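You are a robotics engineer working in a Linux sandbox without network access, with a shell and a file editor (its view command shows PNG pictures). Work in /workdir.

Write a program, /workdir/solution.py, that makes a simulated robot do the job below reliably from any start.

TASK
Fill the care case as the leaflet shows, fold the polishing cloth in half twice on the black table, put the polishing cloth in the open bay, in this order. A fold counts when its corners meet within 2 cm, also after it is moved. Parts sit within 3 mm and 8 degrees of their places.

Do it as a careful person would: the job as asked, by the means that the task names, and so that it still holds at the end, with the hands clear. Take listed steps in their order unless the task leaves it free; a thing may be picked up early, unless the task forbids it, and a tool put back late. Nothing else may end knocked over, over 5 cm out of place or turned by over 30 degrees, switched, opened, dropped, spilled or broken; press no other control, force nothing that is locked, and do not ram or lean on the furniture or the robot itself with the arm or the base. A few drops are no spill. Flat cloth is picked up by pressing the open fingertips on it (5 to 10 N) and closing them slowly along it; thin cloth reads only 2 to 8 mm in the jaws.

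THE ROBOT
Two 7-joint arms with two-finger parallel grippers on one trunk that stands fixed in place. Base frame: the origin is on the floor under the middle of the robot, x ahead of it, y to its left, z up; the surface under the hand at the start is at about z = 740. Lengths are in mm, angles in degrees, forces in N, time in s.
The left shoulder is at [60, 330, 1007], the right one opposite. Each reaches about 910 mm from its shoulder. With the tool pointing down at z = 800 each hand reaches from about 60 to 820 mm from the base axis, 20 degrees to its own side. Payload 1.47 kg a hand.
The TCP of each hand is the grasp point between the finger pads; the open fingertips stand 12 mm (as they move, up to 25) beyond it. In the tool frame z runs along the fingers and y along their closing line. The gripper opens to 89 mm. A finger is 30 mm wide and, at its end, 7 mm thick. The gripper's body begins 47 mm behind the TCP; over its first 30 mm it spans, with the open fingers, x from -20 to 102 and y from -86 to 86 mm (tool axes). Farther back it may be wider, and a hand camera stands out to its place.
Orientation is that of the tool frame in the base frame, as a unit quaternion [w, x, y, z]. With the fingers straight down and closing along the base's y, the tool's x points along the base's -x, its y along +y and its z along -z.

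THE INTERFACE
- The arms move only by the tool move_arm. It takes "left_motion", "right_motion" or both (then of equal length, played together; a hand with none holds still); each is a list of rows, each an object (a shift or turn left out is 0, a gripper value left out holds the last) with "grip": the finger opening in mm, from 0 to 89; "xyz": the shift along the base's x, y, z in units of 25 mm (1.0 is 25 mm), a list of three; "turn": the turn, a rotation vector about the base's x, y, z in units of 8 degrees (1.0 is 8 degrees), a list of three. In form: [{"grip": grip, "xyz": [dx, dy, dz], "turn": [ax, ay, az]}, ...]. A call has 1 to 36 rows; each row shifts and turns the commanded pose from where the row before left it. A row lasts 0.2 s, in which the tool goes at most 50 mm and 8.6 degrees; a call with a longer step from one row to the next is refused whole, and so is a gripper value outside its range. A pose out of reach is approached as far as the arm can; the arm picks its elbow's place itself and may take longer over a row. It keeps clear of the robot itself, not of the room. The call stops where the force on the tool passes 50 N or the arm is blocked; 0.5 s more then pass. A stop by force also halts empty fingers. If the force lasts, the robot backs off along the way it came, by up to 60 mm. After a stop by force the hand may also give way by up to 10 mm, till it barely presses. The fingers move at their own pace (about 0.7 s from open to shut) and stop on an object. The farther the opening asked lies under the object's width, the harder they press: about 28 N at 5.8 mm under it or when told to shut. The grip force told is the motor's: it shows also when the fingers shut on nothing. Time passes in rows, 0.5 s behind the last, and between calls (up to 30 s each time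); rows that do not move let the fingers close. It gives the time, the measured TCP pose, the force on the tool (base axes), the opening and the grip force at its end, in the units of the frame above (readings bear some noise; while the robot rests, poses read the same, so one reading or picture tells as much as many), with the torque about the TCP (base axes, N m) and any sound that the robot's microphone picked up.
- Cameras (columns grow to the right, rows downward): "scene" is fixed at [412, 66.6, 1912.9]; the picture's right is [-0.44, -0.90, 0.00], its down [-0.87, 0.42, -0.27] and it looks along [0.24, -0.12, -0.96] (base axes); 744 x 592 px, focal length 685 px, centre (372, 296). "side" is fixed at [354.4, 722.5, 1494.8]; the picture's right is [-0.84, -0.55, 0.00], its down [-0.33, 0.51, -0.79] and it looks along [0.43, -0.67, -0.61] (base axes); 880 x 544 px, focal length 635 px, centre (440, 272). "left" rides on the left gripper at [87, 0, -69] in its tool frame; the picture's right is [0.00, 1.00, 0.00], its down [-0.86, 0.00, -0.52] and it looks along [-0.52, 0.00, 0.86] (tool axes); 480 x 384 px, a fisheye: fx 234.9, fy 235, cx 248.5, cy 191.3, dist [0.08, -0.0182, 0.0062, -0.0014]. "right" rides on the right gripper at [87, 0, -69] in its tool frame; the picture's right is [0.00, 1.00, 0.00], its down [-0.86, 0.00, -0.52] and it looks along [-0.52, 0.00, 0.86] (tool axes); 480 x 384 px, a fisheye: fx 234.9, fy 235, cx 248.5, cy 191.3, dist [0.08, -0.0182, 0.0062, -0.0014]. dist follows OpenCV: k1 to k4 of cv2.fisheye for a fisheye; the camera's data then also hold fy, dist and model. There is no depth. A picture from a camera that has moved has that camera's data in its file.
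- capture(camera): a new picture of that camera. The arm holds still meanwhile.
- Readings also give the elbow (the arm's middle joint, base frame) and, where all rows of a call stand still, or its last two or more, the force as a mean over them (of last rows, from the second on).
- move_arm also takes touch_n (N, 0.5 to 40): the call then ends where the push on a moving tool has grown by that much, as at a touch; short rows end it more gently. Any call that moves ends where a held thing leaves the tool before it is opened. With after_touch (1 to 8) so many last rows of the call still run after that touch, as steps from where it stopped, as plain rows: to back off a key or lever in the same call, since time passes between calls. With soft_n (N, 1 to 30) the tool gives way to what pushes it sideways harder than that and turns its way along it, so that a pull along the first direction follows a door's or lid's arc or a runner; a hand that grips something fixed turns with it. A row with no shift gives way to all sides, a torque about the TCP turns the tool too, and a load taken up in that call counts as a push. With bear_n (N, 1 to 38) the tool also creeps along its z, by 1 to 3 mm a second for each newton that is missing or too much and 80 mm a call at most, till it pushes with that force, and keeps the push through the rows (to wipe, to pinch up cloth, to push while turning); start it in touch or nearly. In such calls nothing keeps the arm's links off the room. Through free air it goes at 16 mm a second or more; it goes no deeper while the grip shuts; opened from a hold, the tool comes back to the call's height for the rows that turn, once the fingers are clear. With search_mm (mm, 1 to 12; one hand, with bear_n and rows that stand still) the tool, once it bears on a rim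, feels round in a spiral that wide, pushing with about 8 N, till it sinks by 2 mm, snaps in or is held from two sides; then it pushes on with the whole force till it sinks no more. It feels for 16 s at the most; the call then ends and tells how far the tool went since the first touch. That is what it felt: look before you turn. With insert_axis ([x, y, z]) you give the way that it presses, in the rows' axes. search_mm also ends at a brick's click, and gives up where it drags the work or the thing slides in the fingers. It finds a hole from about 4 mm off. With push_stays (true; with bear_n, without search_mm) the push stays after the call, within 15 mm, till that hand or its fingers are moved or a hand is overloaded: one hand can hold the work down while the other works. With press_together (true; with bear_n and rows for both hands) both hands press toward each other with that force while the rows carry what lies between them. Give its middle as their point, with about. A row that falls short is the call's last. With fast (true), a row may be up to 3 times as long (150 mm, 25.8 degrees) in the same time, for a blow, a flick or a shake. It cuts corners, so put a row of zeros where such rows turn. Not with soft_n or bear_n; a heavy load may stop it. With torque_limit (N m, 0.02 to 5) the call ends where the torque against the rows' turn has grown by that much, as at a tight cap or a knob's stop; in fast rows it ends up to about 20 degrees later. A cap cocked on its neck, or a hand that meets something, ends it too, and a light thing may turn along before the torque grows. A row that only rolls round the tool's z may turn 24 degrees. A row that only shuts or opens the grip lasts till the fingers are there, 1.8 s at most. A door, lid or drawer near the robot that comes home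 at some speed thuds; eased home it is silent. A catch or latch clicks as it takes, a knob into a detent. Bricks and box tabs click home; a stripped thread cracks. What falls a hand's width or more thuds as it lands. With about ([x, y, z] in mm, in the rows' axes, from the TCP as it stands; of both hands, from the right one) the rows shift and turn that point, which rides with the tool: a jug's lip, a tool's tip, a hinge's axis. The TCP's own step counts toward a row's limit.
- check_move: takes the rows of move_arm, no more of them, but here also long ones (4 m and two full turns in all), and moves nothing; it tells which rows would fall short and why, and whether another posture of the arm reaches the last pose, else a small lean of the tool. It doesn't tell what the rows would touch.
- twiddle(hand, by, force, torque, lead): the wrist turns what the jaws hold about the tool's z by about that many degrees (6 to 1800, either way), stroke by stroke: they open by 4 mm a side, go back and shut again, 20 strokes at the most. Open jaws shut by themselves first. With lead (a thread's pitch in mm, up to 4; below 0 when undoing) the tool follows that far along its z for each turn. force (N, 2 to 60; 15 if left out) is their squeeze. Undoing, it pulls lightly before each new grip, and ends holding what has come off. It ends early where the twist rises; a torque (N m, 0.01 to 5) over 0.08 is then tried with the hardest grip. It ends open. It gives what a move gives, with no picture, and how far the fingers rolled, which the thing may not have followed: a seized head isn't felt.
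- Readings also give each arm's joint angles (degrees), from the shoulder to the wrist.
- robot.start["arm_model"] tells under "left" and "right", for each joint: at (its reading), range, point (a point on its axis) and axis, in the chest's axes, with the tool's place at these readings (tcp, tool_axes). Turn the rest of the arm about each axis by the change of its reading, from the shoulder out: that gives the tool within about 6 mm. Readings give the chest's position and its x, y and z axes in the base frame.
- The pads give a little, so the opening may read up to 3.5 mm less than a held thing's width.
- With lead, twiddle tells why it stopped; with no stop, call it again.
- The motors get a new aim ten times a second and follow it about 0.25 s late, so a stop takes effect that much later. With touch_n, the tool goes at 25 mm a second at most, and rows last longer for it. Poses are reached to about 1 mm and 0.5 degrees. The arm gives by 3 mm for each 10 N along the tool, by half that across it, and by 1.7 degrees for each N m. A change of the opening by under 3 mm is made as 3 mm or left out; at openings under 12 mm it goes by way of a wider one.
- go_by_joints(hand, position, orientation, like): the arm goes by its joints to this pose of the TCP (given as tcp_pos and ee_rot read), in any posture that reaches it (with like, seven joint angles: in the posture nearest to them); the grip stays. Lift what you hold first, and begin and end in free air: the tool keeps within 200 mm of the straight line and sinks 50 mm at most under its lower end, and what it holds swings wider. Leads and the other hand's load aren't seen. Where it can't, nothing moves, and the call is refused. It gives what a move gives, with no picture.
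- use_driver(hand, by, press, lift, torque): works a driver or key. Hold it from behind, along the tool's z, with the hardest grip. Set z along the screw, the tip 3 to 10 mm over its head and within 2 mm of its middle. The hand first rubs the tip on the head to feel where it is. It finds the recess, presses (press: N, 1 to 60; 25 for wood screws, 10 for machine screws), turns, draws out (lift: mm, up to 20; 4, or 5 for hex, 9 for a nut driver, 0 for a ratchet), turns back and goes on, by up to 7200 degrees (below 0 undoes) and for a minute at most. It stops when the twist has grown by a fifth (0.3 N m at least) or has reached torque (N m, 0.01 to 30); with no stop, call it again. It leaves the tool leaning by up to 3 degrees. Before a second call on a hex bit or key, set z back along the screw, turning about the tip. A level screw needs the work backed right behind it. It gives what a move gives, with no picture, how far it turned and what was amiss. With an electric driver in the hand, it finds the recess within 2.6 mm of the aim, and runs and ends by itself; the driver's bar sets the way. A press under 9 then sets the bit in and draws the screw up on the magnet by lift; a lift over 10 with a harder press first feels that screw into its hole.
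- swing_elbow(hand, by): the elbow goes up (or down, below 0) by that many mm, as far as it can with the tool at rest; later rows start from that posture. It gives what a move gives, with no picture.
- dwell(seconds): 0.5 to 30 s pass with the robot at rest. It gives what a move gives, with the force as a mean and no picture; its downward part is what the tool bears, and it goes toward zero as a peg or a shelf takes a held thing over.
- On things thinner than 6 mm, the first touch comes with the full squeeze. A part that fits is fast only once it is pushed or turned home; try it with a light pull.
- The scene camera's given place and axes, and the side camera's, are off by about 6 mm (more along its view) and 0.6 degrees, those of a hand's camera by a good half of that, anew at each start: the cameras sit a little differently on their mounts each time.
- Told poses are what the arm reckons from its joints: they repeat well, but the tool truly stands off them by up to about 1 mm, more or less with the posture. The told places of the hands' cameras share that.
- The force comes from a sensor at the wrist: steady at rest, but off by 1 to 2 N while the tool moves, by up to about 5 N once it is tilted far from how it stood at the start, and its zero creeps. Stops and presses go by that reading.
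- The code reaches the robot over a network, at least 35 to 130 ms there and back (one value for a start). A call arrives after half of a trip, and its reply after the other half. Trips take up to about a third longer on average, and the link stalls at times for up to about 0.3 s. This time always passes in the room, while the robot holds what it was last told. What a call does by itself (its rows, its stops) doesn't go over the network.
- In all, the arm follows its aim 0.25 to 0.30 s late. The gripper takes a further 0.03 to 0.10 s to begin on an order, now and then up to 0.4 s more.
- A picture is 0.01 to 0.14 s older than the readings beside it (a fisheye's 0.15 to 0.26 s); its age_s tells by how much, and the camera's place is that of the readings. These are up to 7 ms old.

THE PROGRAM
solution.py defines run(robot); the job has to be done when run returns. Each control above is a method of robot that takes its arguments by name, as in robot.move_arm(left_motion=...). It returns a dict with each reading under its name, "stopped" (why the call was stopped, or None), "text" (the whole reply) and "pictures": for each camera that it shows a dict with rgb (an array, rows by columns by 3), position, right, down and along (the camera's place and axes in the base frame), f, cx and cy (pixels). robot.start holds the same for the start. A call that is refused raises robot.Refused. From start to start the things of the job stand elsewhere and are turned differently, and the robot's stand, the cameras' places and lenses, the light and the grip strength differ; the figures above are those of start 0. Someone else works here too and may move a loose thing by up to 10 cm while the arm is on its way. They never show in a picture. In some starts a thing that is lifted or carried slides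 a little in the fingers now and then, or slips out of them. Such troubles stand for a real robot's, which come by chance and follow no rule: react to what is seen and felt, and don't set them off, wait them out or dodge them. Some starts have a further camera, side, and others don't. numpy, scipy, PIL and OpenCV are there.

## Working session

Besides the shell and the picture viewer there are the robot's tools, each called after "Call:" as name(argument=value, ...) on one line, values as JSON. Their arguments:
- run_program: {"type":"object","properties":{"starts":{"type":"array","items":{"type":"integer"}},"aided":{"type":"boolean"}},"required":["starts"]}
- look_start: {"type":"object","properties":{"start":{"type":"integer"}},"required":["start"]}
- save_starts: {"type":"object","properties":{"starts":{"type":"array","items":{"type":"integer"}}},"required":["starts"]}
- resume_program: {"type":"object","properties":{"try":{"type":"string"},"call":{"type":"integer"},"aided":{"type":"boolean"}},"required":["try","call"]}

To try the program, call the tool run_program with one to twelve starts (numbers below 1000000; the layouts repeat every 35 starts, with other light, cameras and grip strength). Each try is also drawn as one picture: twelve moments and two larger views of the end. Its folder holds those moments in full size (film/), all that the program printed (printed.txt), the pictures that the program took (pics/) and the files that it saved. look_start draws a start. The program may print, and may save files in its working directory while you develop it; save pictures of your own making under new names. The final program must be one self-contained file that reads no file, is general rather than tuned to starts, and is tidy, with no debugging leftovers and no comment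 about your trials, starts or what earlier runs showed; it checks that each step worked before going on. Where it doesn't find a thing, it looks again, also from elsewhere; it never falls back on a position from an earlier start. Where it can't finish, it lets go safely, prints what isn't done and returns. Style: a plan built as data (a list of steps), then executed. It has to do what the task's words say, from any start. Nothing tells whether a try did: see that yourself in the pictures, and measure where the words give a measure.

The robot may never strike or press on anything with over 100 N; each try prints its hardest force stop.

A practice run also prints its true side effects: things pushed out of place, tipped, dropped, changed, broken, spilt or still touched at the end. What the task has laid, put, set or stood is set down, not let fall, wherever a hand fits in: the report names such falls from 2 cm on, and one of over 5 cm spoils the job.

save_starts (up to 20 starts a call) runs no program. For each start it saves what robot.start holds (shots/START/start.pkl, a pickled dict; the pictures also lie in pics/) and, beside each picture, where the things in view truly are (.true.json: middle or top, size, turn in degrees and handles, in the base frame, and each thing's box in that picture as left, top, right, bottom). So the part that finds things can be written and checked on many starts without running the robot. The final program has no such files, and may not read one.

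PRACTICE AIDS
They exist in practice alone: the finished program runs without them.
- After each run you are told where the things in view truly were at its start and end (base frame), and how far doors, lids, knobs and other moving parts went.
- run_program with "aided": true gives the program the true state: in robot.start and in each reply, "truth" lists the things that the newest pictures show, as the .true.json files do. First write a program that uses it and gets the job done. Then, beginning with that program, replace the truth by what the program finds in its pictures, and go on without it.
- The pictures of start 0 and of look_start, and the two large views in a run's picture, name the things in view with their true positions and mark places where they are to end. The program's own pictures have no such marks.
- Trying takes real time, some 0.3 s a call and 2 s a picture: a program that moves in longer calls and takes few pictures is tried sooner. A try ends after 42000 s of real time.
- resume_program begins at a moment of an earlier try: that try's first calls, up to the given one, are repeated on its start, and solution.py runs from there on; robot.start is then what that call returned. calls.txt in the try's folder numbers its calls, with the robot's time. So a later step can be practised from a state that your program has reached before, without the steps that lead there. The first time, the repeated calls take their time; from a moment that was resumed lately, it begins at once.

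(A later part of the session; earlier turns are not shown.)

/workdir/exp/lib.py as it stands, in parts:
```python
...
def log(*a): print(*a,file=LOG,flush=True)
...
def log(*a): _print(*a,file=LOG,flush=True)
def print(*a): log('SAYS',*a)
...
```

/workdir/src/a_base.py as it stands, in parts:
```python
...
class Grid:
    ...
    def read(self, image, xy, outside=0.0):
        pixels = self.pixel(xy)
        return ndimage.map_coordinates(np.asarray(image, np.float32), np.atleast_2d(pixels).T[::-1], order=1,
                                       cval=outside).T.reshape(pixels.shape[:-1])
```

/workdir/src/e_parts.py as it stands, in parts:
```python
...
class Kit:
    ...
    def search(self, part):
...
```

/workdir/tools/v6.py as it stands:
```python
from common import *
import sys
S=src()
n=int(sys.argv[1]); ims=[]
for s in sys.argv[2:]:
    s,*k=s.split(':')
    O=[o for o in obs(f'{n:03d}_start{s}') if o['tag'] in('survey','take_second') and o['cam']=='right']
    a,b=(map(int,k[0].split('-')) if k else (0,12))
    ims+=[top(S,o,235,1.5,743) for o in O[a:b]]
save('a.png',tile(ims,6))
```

```bash
cd /workdir && cat src/c_sight.py
```

```text
# ---------------------------------------------------------------- seeing the room

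TABLE_Z, FLOOR_Z, INSERT_Z, RIM_Z = 740.0, 748.0, 766.0, 780.0
CASE_HALF = np.array([108.0, 166.0])
CASE_WALL, DIVIDER_Y, BAY_Y, POCKET_PLAY = 8.0, 40.0, -61.0, 0.6
CLOTH = np.array([294.5, 315.0])
LEAFLET_HALF, LEAFLET_HEIGHT, LEAFLET_DEPTH = 220.0, 265.0, 195.0


@dataclass(frozen=True)
class Frame:
    """A place on the table and the bearing of its own x axis."""
    xy: np.ndarray
    yaw: float

    @property
    def axes(self):
        return np.array([heading(self.yaw), heading(self.yaw + 90.0)])

    def to_room(self, local):
        local = np.asarray(local, float)
        return np.concatenate([self.xy + local[..., :2] @ self.axes, local[..., 2:]], -1)

    def to_local(self, points):
        points = np.asarray(points, float)
        return np.concatenate([(points[..., :2] - self.xy) @ self.axes.T, points[..., 2:]], -1)

    def outside(self, points, half):
        """How far points lie outside a rectangle about this frame; below zero inside it."""
        beyond = np.abs(self.to_local(points)[..., :2]) - half
        return np.linalg.norm(np.maximum(beyond, 0.0), axis=-1) + np.minimum(beyond.max(-1), 0.0)


@dataclass
class Room:
    """The table's edges, the foot line of the standing leaflet, and the case."""
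    near: float
    right: float
    left: float
    leaflet: Frame = None
    case: Frame = None

    def grid(self, cell):
        return Grid([self.near + 300.0, (self.left + self.right) / 2], np.array([340.0, 660.0]), cell)

    def inside(self, xy):
        """How far points are from the nearest of the table's near and side edges."""
        return np.minimum(xy[..., 0] - self.near, np.minimum(xy[..., 1] - self.right, self.left - xy[..., 1]))

    def off_leaflet(self, points):
        """How far points are from the leaflet, whose face leans back from its foot."""
        if self.leaflet is None:
            return np.full(points.shape[:-1], 999.0)
        deep, side, z = np.moveaxis(self.leaflet.to_local(points), -1, 0)
        front = (z - TABLE_Z) * LEAFLET_DEPTH / 2 / LEAFLET_HEIGHT - deep
        return np.max([front, np.abs(side) - LEAFLET_HALF, z - TABLE_Z - LEAFLET_HEIGHT], 0)

    def free(self, xy, margin=0.0):
        """Where the bare table top is."""
        return ((self.inside(xy) > margin) & (self.case.outside(xy, CASE_HALF) > margin)
                & (self.off_leaflet(at(xy, TABLE_Z)) > margin))

    def support(self, xy, part):
        """The height of what a part at this place rests on."""
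        local = self.case.to_local(xy)
        if self.case.outside(xy, CASE_HALF) > 0.0:
            return TABLE_Z
        return FLOOR_Z if local[1] < DIVIDER_Y or norm(local - part.pocket) < 4.0 else INSERT_Z


def tinted(view):
    """The picture in multiples of the table's colour, which takes out the light and the camera's cast."""
    colours = view.sample(at(Grid([620.0, 0.0], np.array([300.0, 640.0]), 8.0).xy, TABLE_Z)).reshape(-1, 3)
    dull = (colours[:, 1] > 20) & (colours[:, 1] < 110) & (colours[:, 0] < 1.3 * colours[:, 1])
    table = np.median(colours[dull], 0) if dull.sum() > 50 else [54.0, 49.0, 42.0]
    return (view.rgb / table).astype(np.float32)


def colour_masks(colours):
    red, green, blue = np.moveaxis(cv2.GaussianBlur(colours, (0, 0), 0.8) + 0.02, -1, 0)
    ruddy, warm = red / green, green / blue
    return {"table": (green > 0.45) & (green < 1.6) & (ruddy < 1.15) & (warm < 1.2),
            "paper": (green > 1.7) & (ruddy < 1.18) & (warm < 1.3),
            "wood": (green > 0.8) & (ruddy > 1.18) & (ruddy < 1.56) & (warm > 1.3),
            "insert": (red > 0.6) & (ruddy > 1.5) & (warm < 1.35),
            "cloth": (red > 1.0) & (ruddy > 1.56) & (warm > 1.45),
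            "surely cloth": (red > 1.0) & (ruddy > 1.6) & (warm > 1.7)}


def disc(radius):
    return cv2.getStructuringElement(cv2.MORPH_ELLIPSE, (2 * int(radius) + 1,) * 2)


def outlines(mask, grid, close=0.0, trim=0.0):
    """The outer outlines of a mask's patches in the room, counterclockwise and largest first."""
    mask = cv2.morphologyEx(mask.astype(np.uint8), cv2.MORPH_CLOSE, disc(close / grid.cell))
    mask = cv2.morphologyEx(mask, cv2.MORPH_OPEN, disc(trim / grid.cell))
    found = cv2.findContours(mask, cv2.RETR_EXTERNAL, cv2.CHAIN_APPROX_NONE)[0]
    return [grid.place(c[:, 0]) for c in sorted(found, key=cv2.contourArea, reverse=True)]


def area(outline):
    return cv2.contourArea(outline.astype(np.float32))


def box_around(outline):
    """The smallest rectangle around an outline, as a frame and its half sizes."""
    centre, size, yaw = cv2.minAreaRect(outline.astype(np.float32))
    return Frame(np.array(centre), yaw), np.array(size) / 2


def find_room(view):
    """The table and the leaflet, as seen by a camera that overlooks them."""
    grid = Grid([600.0, 0.0], np.array([520.0, 840.0]), 4.0)
    masks = colour_masks(view.sample(at(grid.xy, TABLE_Z), tinted(view)))
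    steps = (masks["table"][:-4] & masks["wood"][4:]).sum(1) * (grid.xy[2:-2, 0, 0] < 560.0)
    near = grid.xy[np.argmax(ndimage.uniform_filter1d(steps, 3)) + 2, 0, 0]
    tops = outlines(masks["table"] & (grid.xy[..., 0] > near), grid, close=8.0, trim=12.0)
    if steps.max() * grid.cell < 300.0 or not tops:
        raise Trouble("the table's edge is not in view")
    sides = np.concatenate([top[:, 1] for top in tops if area(top) >= 0.1 * area(tops[0])])
    return Room(near, sides.min(), sides.max(), find_leaflet(masks["paper"], grid, near))


def find_leaflet(paper, grid, near):
    """The middle of the line at which the leaflet's paper rises from the table, or None."""
    paper = cv2.morphologyEx(cv2.morphologyEx(paper.astype(np.uint8), cv2.MORPH_CLOSE, disc(2)), cv2.MORPH_OPEN, disc(6))
    starts = grid.xy[:-1][(paper[:-1] > paper[1:])]
    starts = starts[(starts[:, 0] > near + 300.0) & (starts[:, 0] < near + 620.0)]
    lines = [(yaw, starts[np.abs((starts - start) @ heading(yaw)) < 6.0]) for yaw in range(-24, 25) for start in starts[::8]]
    yaw, foot = max(lines, key=lambda line: len(line[1]), default=(0.0, []))
    if len(foot) * grid.cell < 200.0:
        return None
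    middle = np.median(foot, 0)
    foot = foot[np.linalg.norm(foot - middle, axis=1) < 1.2 * LEAFLET_HALF]
    return Frame((foot[np.argmin(foot[:, 1])] + foot[np.argmax(foot[:, 1])]) / 2, float(yaw))


def find_case(view, room):
    """Roughly where the case is; its y axis points from the open bay to the red insert."""
    grid = Grid([room.near + 330.0, 0.0], np.array([330.0, 800.0]), 3.0)
    masks = colour_masks(view.sample(at(grid.xy, RIM_Z), tinted(view)))
    on_table = (room.inside(grid.xy) > 20.0) & (room.off_leaflet(at(grid.xy, TABLE_Z)) > -20.0)
    for outline in outlines((masks["wood"] | masks["insert"]) & on_table, grid, close=6.0, trim=9.0)[:3]:
        frame, half = box_around(outline)
        frame = Frame(frame.xy, frame.yaw + 90.0 * (half[0] > half[1]))
        insert = frame.to_local(grid.xy[masks["insert"] & (frame.outside(grid.xy, CASE_HALF) < 0.0)])
        if np.abs(np.sort(half) - CASE_HALF).max() < 16.0 and len(insert) > 300:
            return Frame(frame.xy, wrap(frame.yaw + 180.0 * (np.median(insert[:, 1]) < 0.0)))
    return None


def edge_pixels(view, image, points, normals, reach):
    """Along each normal, the pixel where the image rises most steeply, and how steeply."""
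    offsets = np.linspace(-1.3 * reach, 1.3 * reach, 41)
    probes = points[:, None] + normals[:, None] * offsets[:, None]
    slopes = ndimage.gaussian_filter1d(view.sample(probes, image), 0.5 / (offsets[1] - offsets[0]) + 0.5, order=1)
    best = np.argmax(slopes[:, 4:-4], 1) + 4
    rows = np.arange(len(points))
    return view.project(probes[rows, best]), slopes[rows, best] / (offsets[1] - offsets[0])


def case_edges(parts):
    """Points on the edges of the rim and of these parts' pockets, with normals toward the wood or the insert."""
    ways = [heading(a) for a in range(0, 360, 90)]
    edges = []

    def straight(centre, half, z, inward, kind):
        for way in ways:
            for share in np.linspace(-0.85, 0.85, 12):
                xy = centre + half * (way + share * across(way))
                edges.append([*xy, z, *(-way if inward else way), 0.0, kind])

    inner = CASE_HALF - CASE_WALL
    low = DIVIDER_Y + CASE_WALL / 2
    straight(np.zeros(2), CASE_HALF - 0.4, RIM_Z, True, 0)
    straight(np.array([0.0, (inner[1] + low) / 2]), np.array([inner[0], (inner[1] - low) / 2]) - 0.2, RIM_Z, False, 0)
    for part in parts:
        half = part.half + POCKET_PLAY
        if part.long:
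            straight(part.pocket, half, INSERT_Z, False, 1)
        else:
            edges += [[*(part.pocket + half * heading(a)), INSERT_Z, *heading(a), 0.0, 1] for a in range(0, 360, 15)]
    edges = np.array(edges)
    return edges[:, :3], edges[:, 3:6], edges[:, 6] > 0


def slide_to_insert(view, case):
    """The case's frame, shifted to where its red insert shows in a near picture."""
    grid = Grid([0.0, 100.0], np.array([170.0, 130.0]), 2.0)
    red = colour_masks(view.sample(case.to_room(at(grid.xy, INSERT_Z + 6.0)), tinted(view)))["insert"]
    cover = cv2.boxFilter(red.astype(np.float32), -1, (57, 99), borderType=cv2.BORDER_CONSTANT)
    best = grid.xy[cover >= 0.99 * cover.max()].mean(0)
    return Frame(case.to_room(best - [0.0, 101.0]), case.yaw)


def fit_case(views, case, missing, calibrate=False):
    """Fit the case's edges in hand pictures. Returns its frame, the camera's true mounting and the share seen."""
    points, normals, on_insert = case_edges(missing)
    pictures = [tinted(view) for view in views]
    looseness = np.array([3.0] * 3 + [0.35] * 3) * (1.0 if calibrate else 1e-3)

    def placed(state):
        frame = Frame(state[:2], state[2])
        return frame.to_room(points), at(normals[:, :2] @ frame.axes, 0.0)

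    def misses(state, seen, spread):
        spots, ways = placed(state)
        off = np.concatenate([((view.remounted(state[3:]).on_level(pixels, spots[:, 2:]) - spots) * ways).sum(1)[clear]
                              for view, (pixels, clear) in zip(views, seen)])
        return np.concatenate([np.arctan(off / spread / 2.0) * 2.0 * spread, state[3:] / looseness])

    state = np.concatenate([case.xy, [case.yaw], np.zeros(6)])
    for reach in (10.0, 7.0, 4.0, 2.0, 2.0):
        seen = []
        for view, colours in zip(views, pictures):
            wood, red = (edge_pixels(view.remounted(state[3:]), image, *placed(state), reach)
                         for image in (colours[..., 1].copy(), colours[..., 0] - colours[..., 1]))
            seen.append((np.where(on_insert[:, None], red[0], wood[0]), np.where(on_insert, red[1] > 0.04, wood[1] > 0.1)))
        fit = least_squares(misses, state, args=(seen, reach / 5.0))
        state = fit.x
    return Frame(state[:2], state[2]), state[3:], np.sum(np.abs(fit.fun[:-6]) < 0.6) / len(points) / len(views)


def find_near_edge(view, room, y):
    """Where the table's near edge stands against the bright floor about this y; the old value if it does not show."""
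    grid = Grid([room.near, y], np.array([16.0, 240.0]), 0.5)
    places = at(grid.xy[:, ::8], TABLE_Z)
    colours = view.sample(places, tinted(view))
    inner, outer = colours[:8, :, 0].mean(0), colours[-8:, :, 0].mean(0)
    plain = view.shows(places).all(0) & colour_masks(colours)["table"][:12].all(0) & (outer > 1.8 * inner)
    if plain.sum() < 15:
        return room.near
    dark = np.clip((outer - colours[..., 0]) / np.maximum(outer - inner, 0.1), 0.0, 1.0)
    return float(grid.corner[0] - grid.cell * (np.median(dark[:, plain].sum(0)) - 0.5))


def find_cloth(view, room, level=TABLE_Z + 3.0, cell=1.0):
    """The outline of the cloth, and whether all of it is in the picture."""
    grid = room.grid(cell)
    colours = view.sample(at(grid.xy, level), tinted(view))
    redness = colours[..., 0] - colours[..., 2]
    masks = colour_masks(colours)
    over_floor = room.inside(grid.xy) < 4.0
    patches = outlines(np.where(over_floor, masks["surely cloth"], masks["cloth"]), grid, close=3.0, trim=2.0)
    if not patches or area(patches[0]) < 4000.0:
        return None, False
    surely = np.zeros(grid.shape, np.uint8)
    cv2.fillPoly(surely, [np.round(grid.pixel(patches[0])).astype(np.int32)], 1)
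    reach = disc(3.0 / cell + 1)
    fringe = (cv2.dilate(surely, reach) > 0) & (redness > np.maximum(0.5 * cv2.dilate(redness, reach), 0.4))
    outline = outlines(np.where(over_floor, surely, fringe | (cv2.erode(surely, reach) > 0)), grid, close=2.0)[0]
    return outline, bool(view.shows(at(outline, level)).all())


@dataclass(frozen=True)
class Corner:
    """A point of the cloth's outline, the way it points, and how much it looks like one of the cloth's own corners."""
    xy: np.ndarray
    out: np.ndarray
    score: float
    along: int


def evenly(outline):
    """The outline, smoothed, with a point on each millimetre."""
    ring = ndimage.gaussian_filter1d(outline, 1.5, axis=0, mode="wrap")
    ring = np.vstack([ring, ring[:1]])
    gone = np.concatenate([[0.0], np.cumsum(np.linalg.norm(np.diff(ring, axis=0), axis=1))])
    return np.stack([np.interp(np.arange(gone[-1]), gone, ring[:, k]) for k in (0, 1)], -1)


def fitted_line(points):
    middle = points.mean(0)
    way = np.linalg.svd(points - middle, full_matrices=False)[2][0]
    return middle, way * np.sign(way @ (points[-1] - points[0]))


def crossing(*lines):
    return np.linalg.solve([across(way) for _, way in lines], [point @ across(way) for point, way in lines])


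class Sheet:
    """The cloth's outline in one picture, and its four outermost points from the near left one clockwise."""

    def __init__(self, view, outline):
        self.view, self.outline, self.ring = view, outline, evenly(outline)
        box = box_around(outline)[0]
        self.frame = Frame(box.xy, wrap(box.yaw, 90.0))
        self.tips = outline[np.argmax(self.frame.to_local(outline) @ [[-1, 1, 1, -1], [1, 1, -1, -1]], 0)]
        self.sides = np.linalg.norm(self.tips - np.roll(self.tips, -1, 0), axis=1)
        self.cover = area(outline) / CLOTH.prod()
        moments = cv2.moments(outline.astype(np.float32))
        self.centre = np.array([moments["m10"], moments["m01"]]) / moments["m00"]

    def misfit(self, sizes):
        """How far the sides and diagonals are from those of the best fitting one of these rectangles."""
        diagonals = np.linalg.norm(self.tips[:2] - self.tips[2:], axis=1)
        return min(max(np.abs(self.sides - np.tile(size, 2)).max(), 0.7 * np.abs(diagonals - norm(size)).max())
                   for size in sizes)

    def edge(self, k):
        """The line along the middle part of the side that begins at tip k."""
        first, last = self.tips[k], self.tips[(k + 1) % 4]
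        share = (self.ring - first) @ (last - first) / norm(last - first) ** 2
        close = np.abs((self.ring - first) @ across(unit(last - first))) < 30.0
        return fitted_line(self.ring[close & (share > 0.1) & (share < 0.9)])

    @cached_property
    def vertices(self):
        """Where the lines along the four sides meet, which is more exact than the tips of a rectangle."""
        lines = [self.edge(k) for k in range(4)]
        return np.array([crossing(lines[k - 1], lines[k]) for k in range(4)])

    @cached_property
    def shade(self):
        return np.log(cv2.GaussianBlur(tinted(self.view)[..., :2].sum(-1), (0, 0), 0.7) + 0.1)

    @cached_property
    def bends(self):
        back, on = self.ring - np.roll(self.ring, 14, 0), np.roll(self.ring, -14, 0) - self.ring
        return np.degrees(np.arctan2(back[:, 0] * on[:, 1] - back[:, 1] * on[:, 0], (back * on).sum(1)))

    def evenness(self, tip, ways):
        """One where the wedge between two ways from a point is evenly lit, as a single flat layer is."""
        steps = np.stack(np.meshgrid(*[np.arange(5.0, 50.0, 2.0)] * 2), -1)
        shades = self.view.sample(at(tip + steps @ ways, TABLE_Z + 3.0), self.shade)[steps.sum(-1) < 62.0]
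        return np.exp(-max(np.subtract(*np.percentile(shades, [97, 3])) - 0.1, 0.0) / 0.35)

    def corners(self):
        """The outline's points; an own corner is square and sharp, has straight edges and lies in one even layer."""
        ring, corners = self.ring, []
        for i in np.flatnonzero((self.bends == ndimage.maximum_filter1d(self.bends, 25, mode="wrap")) & (self.bends > 30.0)):
            sides = [np.take(ring, i + way * np.arange(5, 90), 0, mode="wrap") for way in (-1, 1)]
            lines = [fitted_line(side[:26]) for side in sides]
            ways = np.array([way for _, way in lines])
            angle = np.degrees(np.arccos(np.clip(ways[0] @ ways[1], -1.0, 1.0)))
            if not 20.0 < angle < 150.0 or not self.view.shows(at(ring[i], TABLE_Z)):
                continue
            strays = [np.abs((side - p) @ across(way)) > 2.0 + 0.08 * np.arange(len(side)) for side, (p, way) in zip(sides, lines)]
            runs = np.minimum([5.0 + np.argmax(np.append(stray, True)) for stray in strays], 80.0)
            tip = crossing(*lines)
            blunt = norm(tip - ring[i])
            score = (max(np.exp(-((angle - 90.0) / 25.0) ** 2), 0.35 * (angle < 90.0)) * np.prod(runs / 80.0) ** 0.6
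                     * np.exp(-max(blunt - 3.5, 0.0) / 4.0) * self.evenness(tip, ways))
            corners.append(Corner(ring[i] + unit(tip - ring[i]) * min(blunt, 2.0), -unit(ways.sum(0)), score, i))
        return corners

    def hem_points(self, corner, way):
        """Places on the hem that runs counterclockwise (way 1) or clockwise from a corner, as if it ended there."""
        index = (corner.along + way * np.arange(int(CLOTH.min()))) % len(self.ring)
        run = np.argmax(np.append(np.abs(self.bends[index[24:]]) > 22.0, True)) + 30
        for length in range(min(run, len(index) - 1), 150, -25):
            tip, back = self.ring[index[length]], unit(self.ring[index[length - 40]] - self.ring[index[length - 5]])
            ways = np.array([back, -way * across(back)])
            yield Corner(tip, -unit(ways.sum(0)), self.evenness(tip, ways) * (length / 300.0) ** 1.5, index[length])
```

```bash
cd /workdir/tools && python3 v6.py 22 13:0-14 17:0-10 && cp ../view/a.png ../view/b.png && python3 v6.py 22 9:7-13 0:1-10 8:3-12
```

```text
(no output)
```

View /workdir/view/b.png

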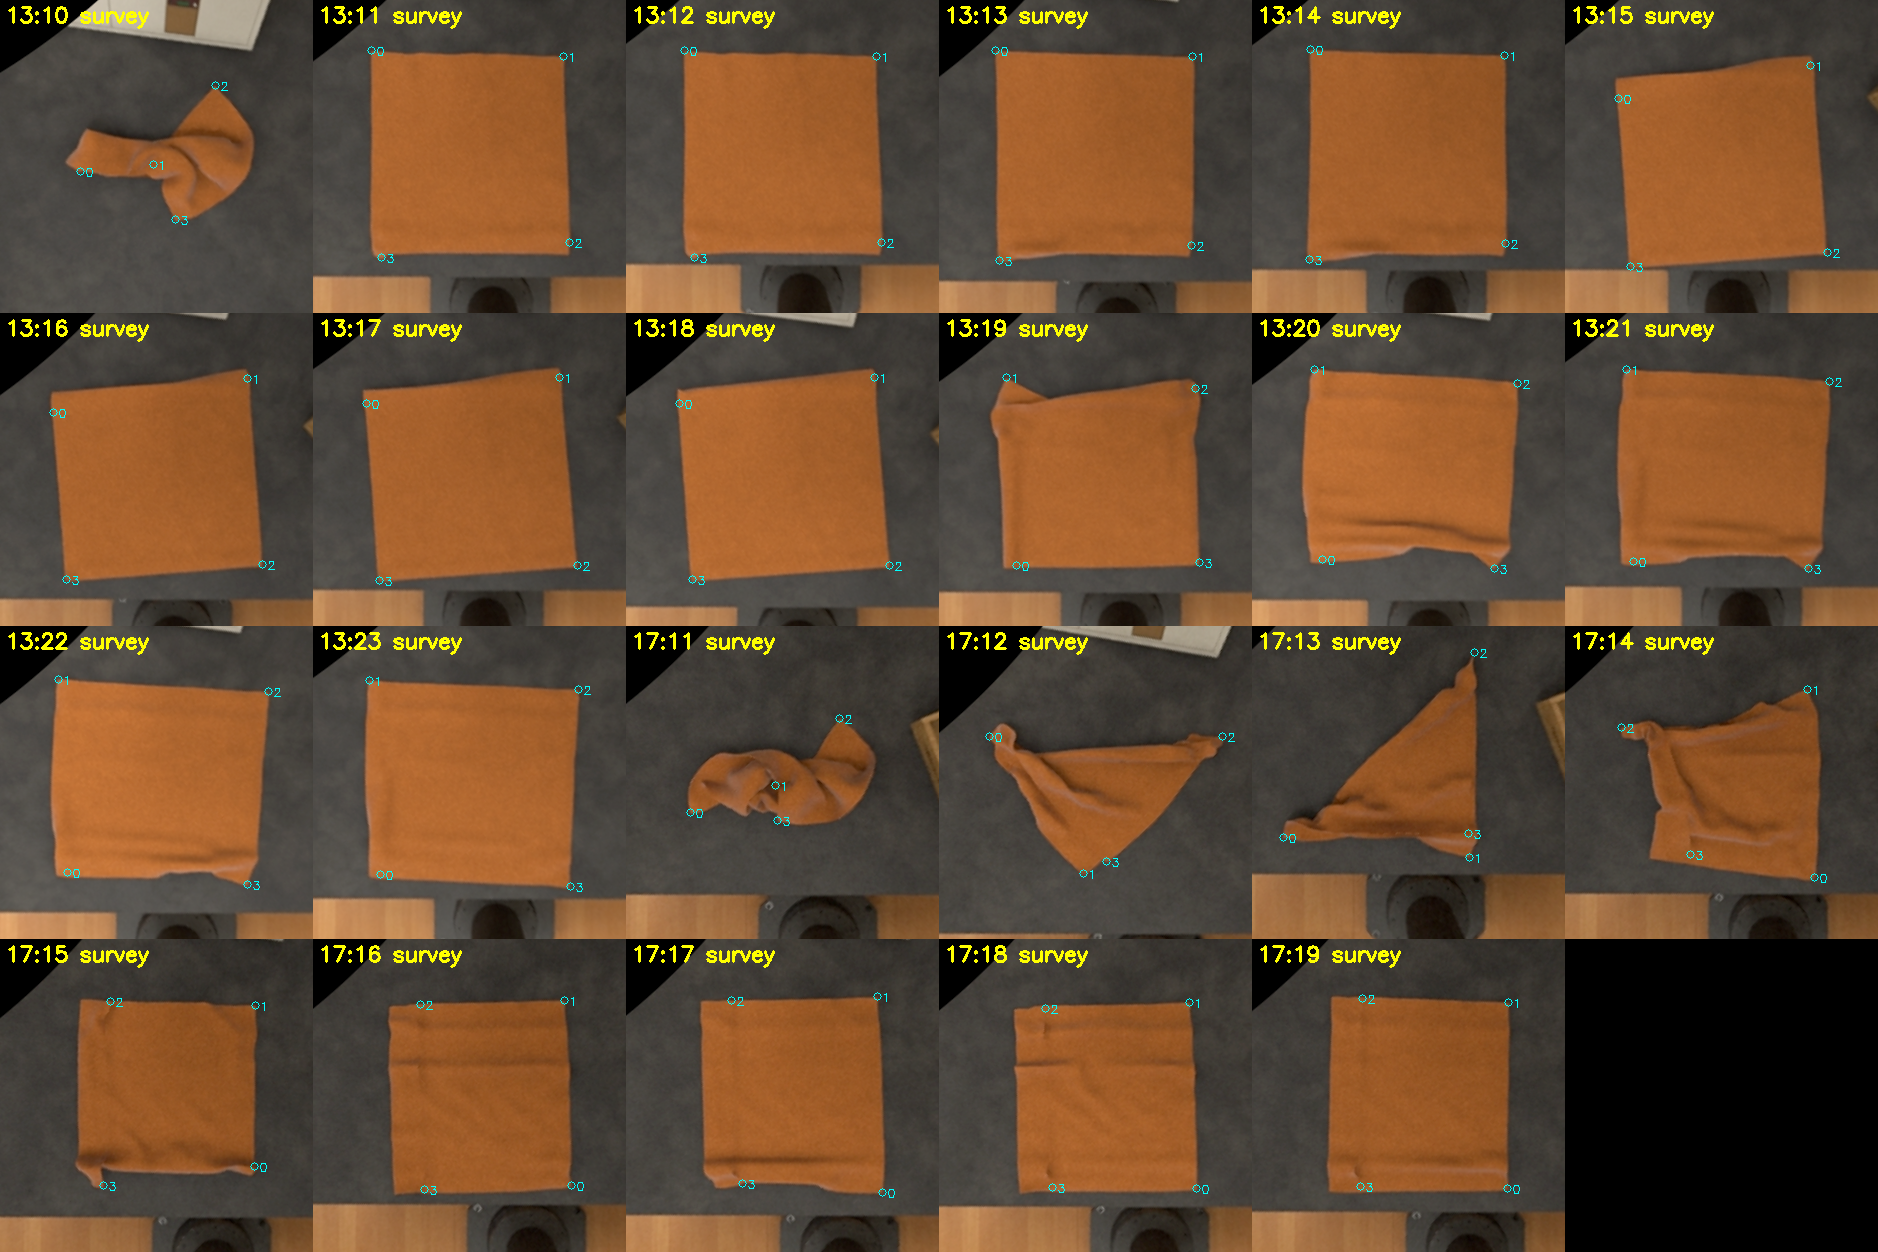

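View /workdir/view/a.png

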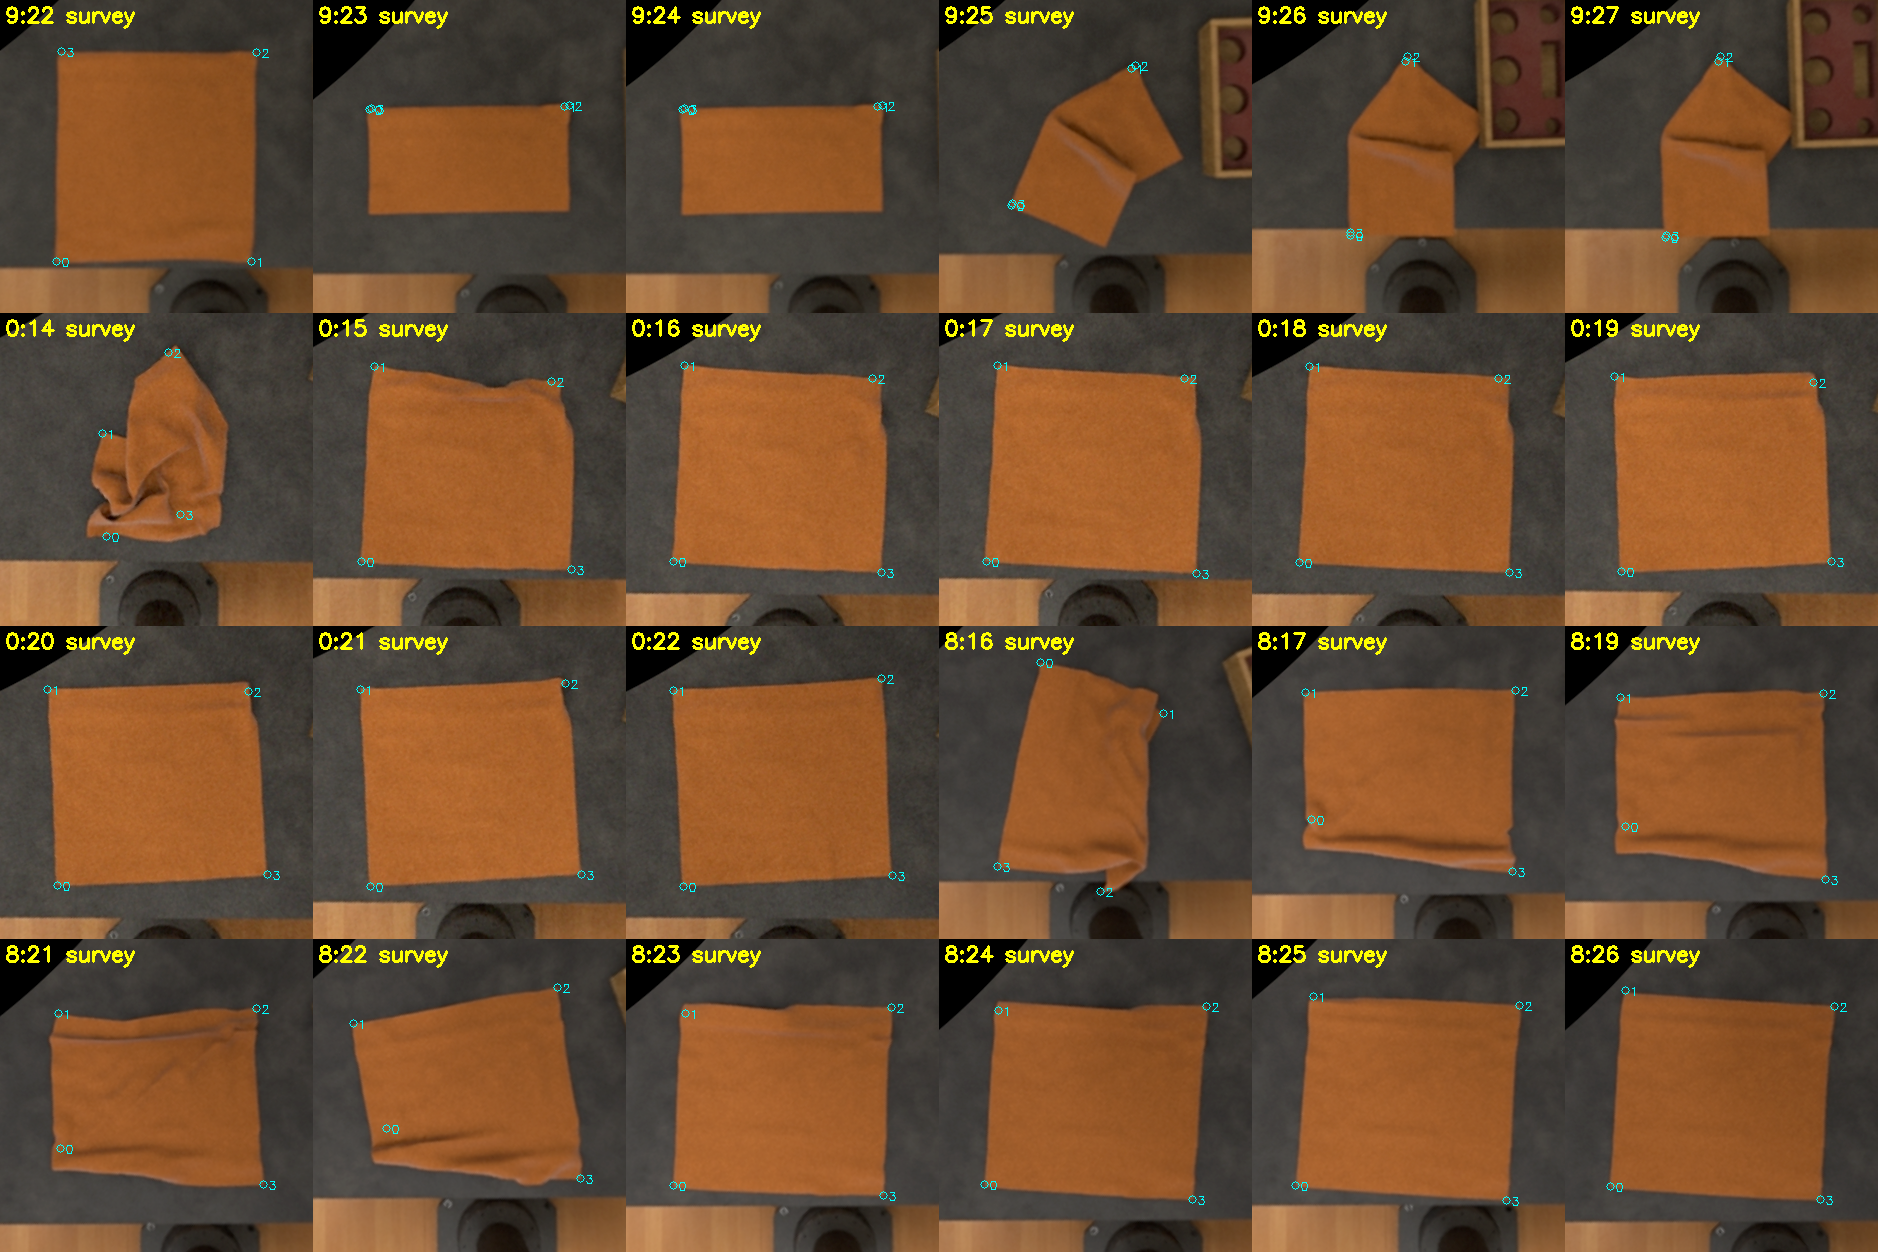

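```bash
cd /workdir && cat > tools/lays.py <<'E'
import re,sys,glob,json,numpy as np
for d in sorted(glob.glob(f'/workdir/runs/{int(sys.argv[1]):03d}_*')):
    L=open(d+'/log.txt').read().split('\n'); ch=None
    for i,l in enumerate(L):
        if l.startswith('CHOSE'): ch=l; seq=[]
        m=re.match(r'  \[[\d.]+ r\d+\] (\w+) ',l)
        if m and ch and m[1] in('hang','lay','set_down'):
            P=re.findall(r'([lr]) (\[[^\]]*\]) y(-?\d+) l(\d+)',l); c=re.search(r'(\[\[.*\]\])',l)
            if len(P)==2 and c: seq.append((m[1],P,np.array(json.loads(c[1]))))
        if l.startswith('SEEN') and ch and seq:
            hs=re.findall(r'c(\d)/(\d+) c([\d.]+)([+-])',ch)
            if all(36<int(h[1])<47 for h in hs):
                w=1 if hs[0][3]=='+' else -1; out=[]
                for k,h in enumerate(hs):
                    last={}
                    for n,P,c in seq: last[n]=(np.array(json.loads(P[k][1])),c[int(h[0])],P[k][2],P[k][3])
                    f=lambda n:np.round((last[n][1]-last[n][0]+[0,0,24.6])*[w,1-2*k,1]).astype(int).tolist()
                    out.append(f"c{h[2]} y{last['lay'][2]} l{last['lay'][3]} hang{f('hang')} lay{f('lay')} set{f('set_down')}")
                print(d.split('start')[1],hs[0][3],' | '.join(out),l[5:32])
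            ch=None
E
python3 tools/lays.py 22
```

```text
0 + c0.0 y90 l0 hang[21, 7, -19] lay[27, 7, -8] set[40, 13, 1] | c0.0 y-90 l0 hang[6, 0, -28] lay[9, 8, -7] set[29, 9, -1] [290, 294, 281, 315] 0.97 t
12 + c0.0 y90 l0 hang[14, 11, -28] lay[27, 12, -12] set[36, 3, 0] | c0.0 y90 l0 hang[12, -3, -26] lay[28, -3, -4] set[41, -4, 4] [268, 305, 289, 303] 0.91 t
13 - c0.0 y90 l0 hang[19, 20, -25] lay[27, 6, -5] set[45, 4, 1] | c0.0 y-90 l0 hang[-1, 14, -33] lay[0, 16, -6] set[19, 13, -1] [305, 284, 294, 289] 0.94 t
13 + c0.0 y90 l0 hang[5, 17, -17] lay[12, 17, -12] set[-34, 2, -2] | c0.0 y-90 l0 hang[5, 12, -30] lay[-1, 13, -6] set[17, 14, 0] [279, 292, 295, 295] 0.92 t
13 + c0.0 y90 l1 hang[38, -3, -14] lay[38, -6, -8] set[32, 8, -1] | c0.0 y90 l0 hang[10, 3, -28] lay[2, 1, -7] set[15, -1, -1] [281, 283, 273, 287] 0.85 t
14 - c0.5 y-0 l0 hang[17, 8, -29] lay[19, 26, -8] set[-2, 48, 0] | c0.0 y-90 l0 hang[5, 13, -20] lay[15, 15, -9] set[25, 12, -1] [298, 289, 294, 286] 0.93 t
17 + c0.0 y-90 l0 hang[13, 13, -16] lay[26, 11, -8] set[8, 10, 0] | c0.0 y-90 l0 hang[12, 18, -11] lay[14, 18, -6] set[4, 24, 0] [197, 341, 174, 144] 0.4 tr
17 + c0.0 y90 l0 hang[9, -28, -14] lay[16, -27, -6] set[36, -29, 3] | c0.0 y-90 l0 hang[14, 9, -26] lay[28, 10, -4] set[43, 10, 9] [278, 258, 277, 263] 0.81 t
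17 - c0.0 y90 l0 hang[14, -32, -2] lay[9, -34, -1] set[34, -35, 3] | c0.0 y-90 l0 hang[4, 15, -12] lay[9, 20, 6] set[37, 20, 0] [278, 261, 290, 248] 0.81 t
20 - c0.5 y0 l0 hang[18, 10, -28] lay[19, 28, -6] set[17, 45, 3] | c0.0 y-90 l0 hang[23, 12, -18] lay[30, 13, -5] set[43, 10, 0] [260, 290, 307, 291] 0.93 t
20 - c0.0 y90 l0 hang[17, -2, -4] lay[17, 1, -4] set[16, -8, 3] | c0.0 y90 l0 hang[9, 20, -14] lay[14, 20, -6] set[22, 12, -1] [134, 209, 162, 237] 0.38 t
26 - c0.5 y0 l0 hang[14, 13, -27] lay[17, 28, -5] set[15, 42, 0] | c0.0 y-90 l0 hang[8, 11, -13] lay[13, 13, -9] set[6, 10, 0] [309, 287, 249, 291] 0.9 tr
3 - c0.0 y-90 l0 hang[8, 17, -29] lay[-1, 18, -5] set[19, 17, 0] | c0.0 y-90 l1 hang[14, -5, -22] lay[27, -5, -9] set[36, -16, 0] [301, 289, 303, 287] 0.95 t
3 - c0.0 y90 l0 hang[2, 5, -32] lay[-2, 4, -8] set[-12, -4, 1] | c0.0 y-90 l1 hang[6, 16, -13] lay[13, 20, -6] set[38, 20, 0] [258, 291, 301, 297] 0.91 t
4 + c0.0 y90 l0 hang[18, 17, -27] lay[29, 17, -8] set[42, 15, 0] | c0.6 y45 l0 hang[19, 10, -20] lay[22, 15, -6] set[37, 30, 1] [308, 284, 311, 288] 0.97 t
4 + c0.0 y90 l0 hang[8, -13, -27] lay[0, -24, -9] set[-24, -29, -2] | c0.0 y-90 l0 hang[11, 16, -16] lay[19, 16, -4] set[29, 16, 0] [139, 295, 151, 295] 0.49 t
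6 - c0.5 y0 l0 hang[16, 16, -24] lay[18, 28, -6] set[18, 44, 1] | c0.0 y-90 l0 hang[2, 10, -18] lay[14, 10, -8] set[30, 10, -1] [278, 287, 312, 288] 0.92 t
8 - c0.0 y90 l0 hang[-8, 2, -30] lay[-25, -4, -8] set[-49, -1, -1] | c0.0 y90 l0 hang[1, 11, -19] lay[16, 17, -8] set[28, 5, -1] [230, 312, 271, 313] 0.85 t
8 + c0.0 y90 l0 hang[4, 9, -29] lay[-4, 10, -5] set[8, 10, -1] | c0.0 y-90 l0 hang[2, 19, -17] lay[13, 19, -10] set[13, 5, 1] [272, 309, 279, 313] 0.95 t
9 - c0.0 y90 l0 hang[-10, 17, -14] lay[14, 18, -1] set[24, 20, 0] | c0.0 y-90 l1 hang[-15, 11, -34] lay[19, 18, 1] set[44, 5, 0] [283, 292, 304, 272] 0.91 t
```

```bash
cd /workdir && for s in 17 13 8 3; do echo == $s; grep -E 'CORNERS|CHOSE|HANG|PINCH' runs/022_start$s/log.txt | cut -c1-150 | head -36; done; grep -B6 -A12 'left the tool' runs/022_start8/log.txt | grep -v '^  pic' | cut -c1-330 | sed -n 1,12p
```

```text
== 17
  CORNERS ['c2/0/s0.90', 'c0/1/s0.25', 'c2/73/s0.02', 'c0/98/s0.01', 'c3/28/s0.00']
CHOSE ['l:c0/41 c0.0+ l0', 'r:c2/42 c0.0+ l0']
  PINCH [44.0, 7.0] [2.8, 3.2]
HANG 311 [2.8, 3.2]
  CORNERS ['c1/2/s0.58', 'c2/3/s0.02', 'c0/4/s0.01', 'c0/32/s0.00', 'c2/45/s0.00']
CHOSE ['l:c0/44 c0.0- l0', 'r:c3/27 c0.0- l0', 'left']
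  PINCH [44.0, 7.0] [2.1]
  PINCH [44.0, 7.0] [3.7]
HANG 240 [2.3, 3.7]
  CORNERS ['c1/1/s0.20', 'c2/8/s0.01', 'c0/21/s0.01', 'c0/1/s0.00']
CHOSE ['l:c2/49 c0.0+ l0', 'r:c3/28 c0.0+ l0', 'left']
  PINCH [44.0, 7.0] [2.3]
  PINCH [44.0, 7.0] [2.8]
HANG 254 [2.3, 2.8]
  CORNERS ['c3/62/s0.96', 'c0/3/s0.70', 'c1/2/s0.31', 'c1/75/s0.00', 'c2/7/s0.00']
CHOSE ['l:c3/48 c0.0- l0', 'r:c0/41 c0.0- l0']
  PINCH [44.0, 7.0] [7.1, 2.3]
HANG 233 [7.1, 2.3]
  CORNERS ['c1/3/s0.89', 'c2/46/s0.66', 'c3/53/s0.03', 'c0/11/s0.02', 'c3/18/s0.00']
CHOSE ['l:c2/46 c0.0+ l0', 'r:c1/39 c0.0+ l6']
  PINCH [44.0, 7.0] [4.8, 2.3]
HANG 233 [4.8, 2.3]
  CORNERS ['c0/4/s0.93', 'c3/45/s0.93', 'c1/2/s0.87', 'c2/47/s0.67']
CHOSE ['l:c3/45 c0.0- l0', 'r:c0/39 c0.0- l0']
  PINCH [44.0, 7.0] [3.9, 2.3]
HANG 228 [3.9, 2.3]
  CORNERS ['c0/1/s0.93', 'c1/2/s0.91', 'c2/47/s0.90', 'c3/37/s0.04', 'c3/61/s0.00']
CHOSE ['l:c2/48 c0.0+ l0', 'r:c1/40 c0.0+ l12']
  PINCH [44.0, 7.0] [3.9, 2.3]
HANG 234 [3.9, 2.3]
  CORNERS ['c0/1/s0.96', 'c1/2/s0.86', 'c2/47/s0.81', 'c3/50/s0.79']
CHOSE ['l:c3/47 c0.0- l0', 'r:c0/40 c0.0- l0']
  PINCH [44.0, 7.0] [4.4, 2.8]
HANG 231 [4.4, 2.8]
== 13
  CORNERS ['c2/3/s0.99', 'c0/64/s0.52', 'c3/2/s0.31', 'c0/24/s0.26']
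CHOSE ['l:c3/42 c0.0- l0', 'r:c2/44 c0.0- l0', 'left']
  PINCH [44.0, 7.0] [2.3]
  PINCH [44.0, 7.0] [2.3]
HANG 256 [2.3, 2.3]
  CORNERS ['c1/2/s0.97', 'c0/2/s0.95', 'c3/4/s0.91', 'c2/17/s0.79']
CHOSE ['l:c0/42 c0.0+ l0', 'r:c1/44 c0.0+ l0']
  PINCH [44.0, 7.0] [2.3, 2.3]
HANG 262 [2.3, 2.3]
  CORNERS ['c3/3/s1.00', 'c2/2/s0.99', 'c0/18/s0.97', 'c1/12/s0.92']
CHOSE ['l:c1/40 c0.0+ l6', 'r:c2/43 c0.0+ l0', 'left']
  PINCH [44.0, 7.0] [2.0]
  PINCH [44.0, 7.0] [2.3]
HANG 272 [2.0, 2.3]
  CORNERS ['c3/4/s0.99', 'c0/17/s0.80', 'c1/1/s0.46', 'c2/12/s0.35', 'c1/62/s0.01']
CHOSE ['l:c0/36 c0.0- l0', 'r:c3/39 c0.0- l0']
  PINCH [44.0, 7.0] [2.3, 2.3]
HANG 260 [2.3, 2.3]
  CORNERS ['c1/1/s1.00', 'c2/3/s0.99', 'c0/17/s0.99', 'c3/4/s0.86']
CHOSE ['l:c1/42 c0.0+ l0', 'r:c2/44 c0.0+ l0']
  PINCH [44.0, 7.0] [2.3, 2.3]
HANG 283 [2.3, 2.3]
== 8
  CORNERS ['c2/3/s1.00', 'c3/1/s0.71', 'c0/61/s0.24', 'c0/13/s0.17']
CHOSE ['l:c3/44 c0.0- l0', 'r:c2/43 c0.0- l9', 'left']
  CORNERS ['c2/2/s0.99', 'c3/1/s0.91', 'c0/23/s0.45', 'c0/56/s0.31']
CHOSE ['l:c0/19 c0.0+ l0', 'r:c2/41 c0.0+ l9']
  PINCH [44.0, 7.0] [5.9, 2.5]
HANG 300 [5.9, 2.5]
  CORNERS ['c3/1/s0.94', 'c0/56/s0.05', 'c2/3/s0.03', 'c0/16/s0.03', 'c0/27/s0.02']
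CHOSE ['l:c3/42 c0.0- l0', 'r:c2/118 c0.0- l0', 'left']
  PINCH [44.0, 7.0] [2.5]
  PINCH [44.0, 7.0] [1.9]
HANG 160 [2.5, 1.9]
  CORNERS ['c0/2/s0.90', 'c3/1/s0.88', 'c2/77/s0.02', 'c1/32/s0.01', 'c2/18/s0.01']
CHOSE ['l:c0/43 c0.0- l0', 'r:c3/42 c0.0- l0', 'right']
  PINCH [44.0, 7.0] [7.8]
  PINCH [44.0, 7.0] [2.5]
HANG 292 [2.5, 2.8]
  CORNERS ['c1/2/s0.98', 'c2/3/s0.96', 'c3/1/s0.28', 'c0/43/s0.25']
CHOSE ['l:c1/43 c0.0+ l0', 'r:c2/42 c0.0+ l0']
  CORNERS ['c2/3/s0.88', 'c3/1/s0.64', 'c0/41/s0.53', 'c1/1/s0.51']
CHOSE ['l:c1/112 c0.0+ l0', 'r:c2/42 c0.0+ l0']
  CORNERS ['c3/1/s0.78', 'c2/2/s0.58', 'c0/33/s0.48', 'c1/2/s0.34']
CHOSE ['l:c0/9 c0.0- l0', 'r:c3/100 c0.0- l0']
  PINCH [44.0, 7.0] [9.9, 1.9]
HANG 221 [9.9, 1.9]
  CORNERS ['c2/2/s0.99', 'c1/2/s0.98', 'c3/2/s0.27', 'c0/53/s0.22']
CHOSE ['l:c1/42 c0.0+ l0', 'r:c2/43 c0.0+ l0']
  PINCH [44.0, 7.0] [2.5, 2.5]
HANG 285 [2.5, 2.5]
  PINCH [44.0, 10.0] [2.5, 2.5]
== 3
  CORNERS ['c2/1/s0.94', 'c3/2/s0.56', 'c0/60/s0.25', 'c0/35/s0.13', 'c2/86/s0.02']
CHOSE ['l:c3/41 c0.0- l0', 'r:c2/43 c0.0- l0', 'left']
  PINCH [44.0, 7.0] [2.4]
  PINCH [44.0, 7.0] [2.4]
HANG 277 [2.4, 2.4]
  PINCH [44.0, 10.0] [2.4, 2.4]
  CORNERS ['c2/154/s0.92', 'c2/1/s0.85', 'c3/156/s0.60', 'c0/1/s0.58', 'c3/21/s0.01']
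CHOSE ['l:c3/36 c0.0+ l12', 'r:c1/41 c0.0+ l3']
  PINCH [44.0, 7.0] [5.1, 8.1]
HANG 259 [4.8, 4.8]
  CORNERS ['c3/128/s1.00', 'c2/131/s0.94', 'c1/4/s0.19', 'c0/0/s0.15']
CHOSE ['l:c3/91 c0.0- l0', 'r:c2/94 c0.0- l0']
  PINCH [44.0, 7.0] [3.6, 3.3]
HANG 265 [3.6, 3.3]
  CORNERS ['c2/105/s0.29', 'c0/128/s0.07', 'c2/6/s0.01', 'c0/4/s0.00', 'c1/6/s0.00']
CHOSE ['l:c0/32 c0.0+ l0', 'r:c2/35 c0.0+ l0']
  PINCH [44.0, 7.0] [2.4, 3.9]
HANG 261 [2.4, 3.9]
  CORNERS ['c2/99/s0.61', 'c0/2/s0.36', 'c3/69/s0.10', 'c1/5/s0.03', 'c3/87/s0.02']
CHOSE ['l:c0/41 c0.0+ l0', 'r:c1/85 c0.0+ l0']
  PINCH [44.0, 7.0] [2.1, 2.7]
HANG 198 [2.1, 2.7]
  CORNERS ['c0/1/s0.99', 'c2/3/s0.73', 'c3/3/s0.72', 'c1/2/s0.59']
CHOSE ['l:c3/41 c0.0- l15', 'r:c2/40 c0.0- l0']
  PINCH [44.0, 7.0] [2.4, 2.7]
HANG 262 [2.4, 2.7]
  CORNERS ['c2/3/s1.00', 'c3/1/s0.71', 'c0/61/s0.24', 'c0/13/s0.17']
CHOSE ['l:c3/44 c0.0- l0', 'r:c2/43 c0.0- l9', 'left']
  [87.3 r213] park r [329.0,-570.3,980.1] y-30 l1 F[0.1,0.0,0.1] g88.7 J[-10,-24,-28,136,-12,67,-1]  [[592, 246, 741], [604, 152, 741], [721, 57, 741], [527, 112, 741]] 0.26
  [90.9 r223] approach l [570.4,108.3,788.7] y115 l0 F[0.2,0.2,0.0] g44.0 J[15,30,9,107,-7,43,143]  [[592, 246, 741], [604, 152, 741], [721, 57, 741], [526, 112, 741]] 0.27
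  [91.8 r230] approach l [570.5,108.9,767.7] y115 l0 F[-0.5,0.2,1.9] g44.0 J[16,33,8,107,-7,41,143]  [[590, 246, 741], [604, 152, 741], [721, 57, 741], [521, 110, 741]] 0.28
  [95.6 r270] pinch l [572.8,108.4,767.3] y115 l1 F[-0.2,0.4,7.6] g0.0 J[16,33,8,108,-7,40,144]  [[590, 246, 741], [601, 150, 741], [716, 63, 741], [512, 92, 741]] 0.29
  [96.6 r278] pinch l [570.0,108.4,782.1] y116 l0 F[-0.2,0.0,-0.4] g0.0 J[16,31,8,108,-6,42,143] stopped in row 4 (left hand): the held thing left the tool; the commanded pose is now the measured one [[590, 246, 741], [601, 151, 741], [716, 63, 741], [510, 92, 741]] 0.29
TROUBLE open_out stopped in row 4 (left hand): the held thing left the tool; the commanded pose is now the measured one
  [98.2 r284] rise l [569.8,108.1,889.4] y115 l0 F[0.1,0.2,-0.3] g0.0 J[16,21,9,103,-4,56,141] r [329.9,-570.0,980.1] y-30 l0 F[0.3,0.3,0.3] g88.7 J[-10,-24,-28,136,-12,67,-1]  [[590, 246, 741], [601, 151, 741], [716, 63, 741], [510, 92, 741]] 0.29
  [99.3 r287] rise l [569.8,108.3,924.6] y115 l0 F[0.2,0.0,-0.1] g0.0 J[16,18,9,100,-3,61,141]  [[590, 246, 741], [601, 151, 741], [716, 63, 741], [510, 92, 741]] 0.29
  [102.5 r296] park l [329.3,570.9,980.2] y30 l0 F[-0.3,-0.1,0.1] g0.0 J[-8,-25,-30,136,-13,67,0]  [[590, 246, 741], [601, 151, 741], [716, 63, 741], [510, 92, 741]] 0.29
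  [106.8 r308] look_from r [565.2,72.7,1123.6] y38 l15 F[-0.1,-0.2,0.2] g88.7 J[30,25,13,63,-6,78,3]  [[590, 246, 741], [601, 151, 741], [716, 63, 741], [510, 92, 741]] 0.29
```

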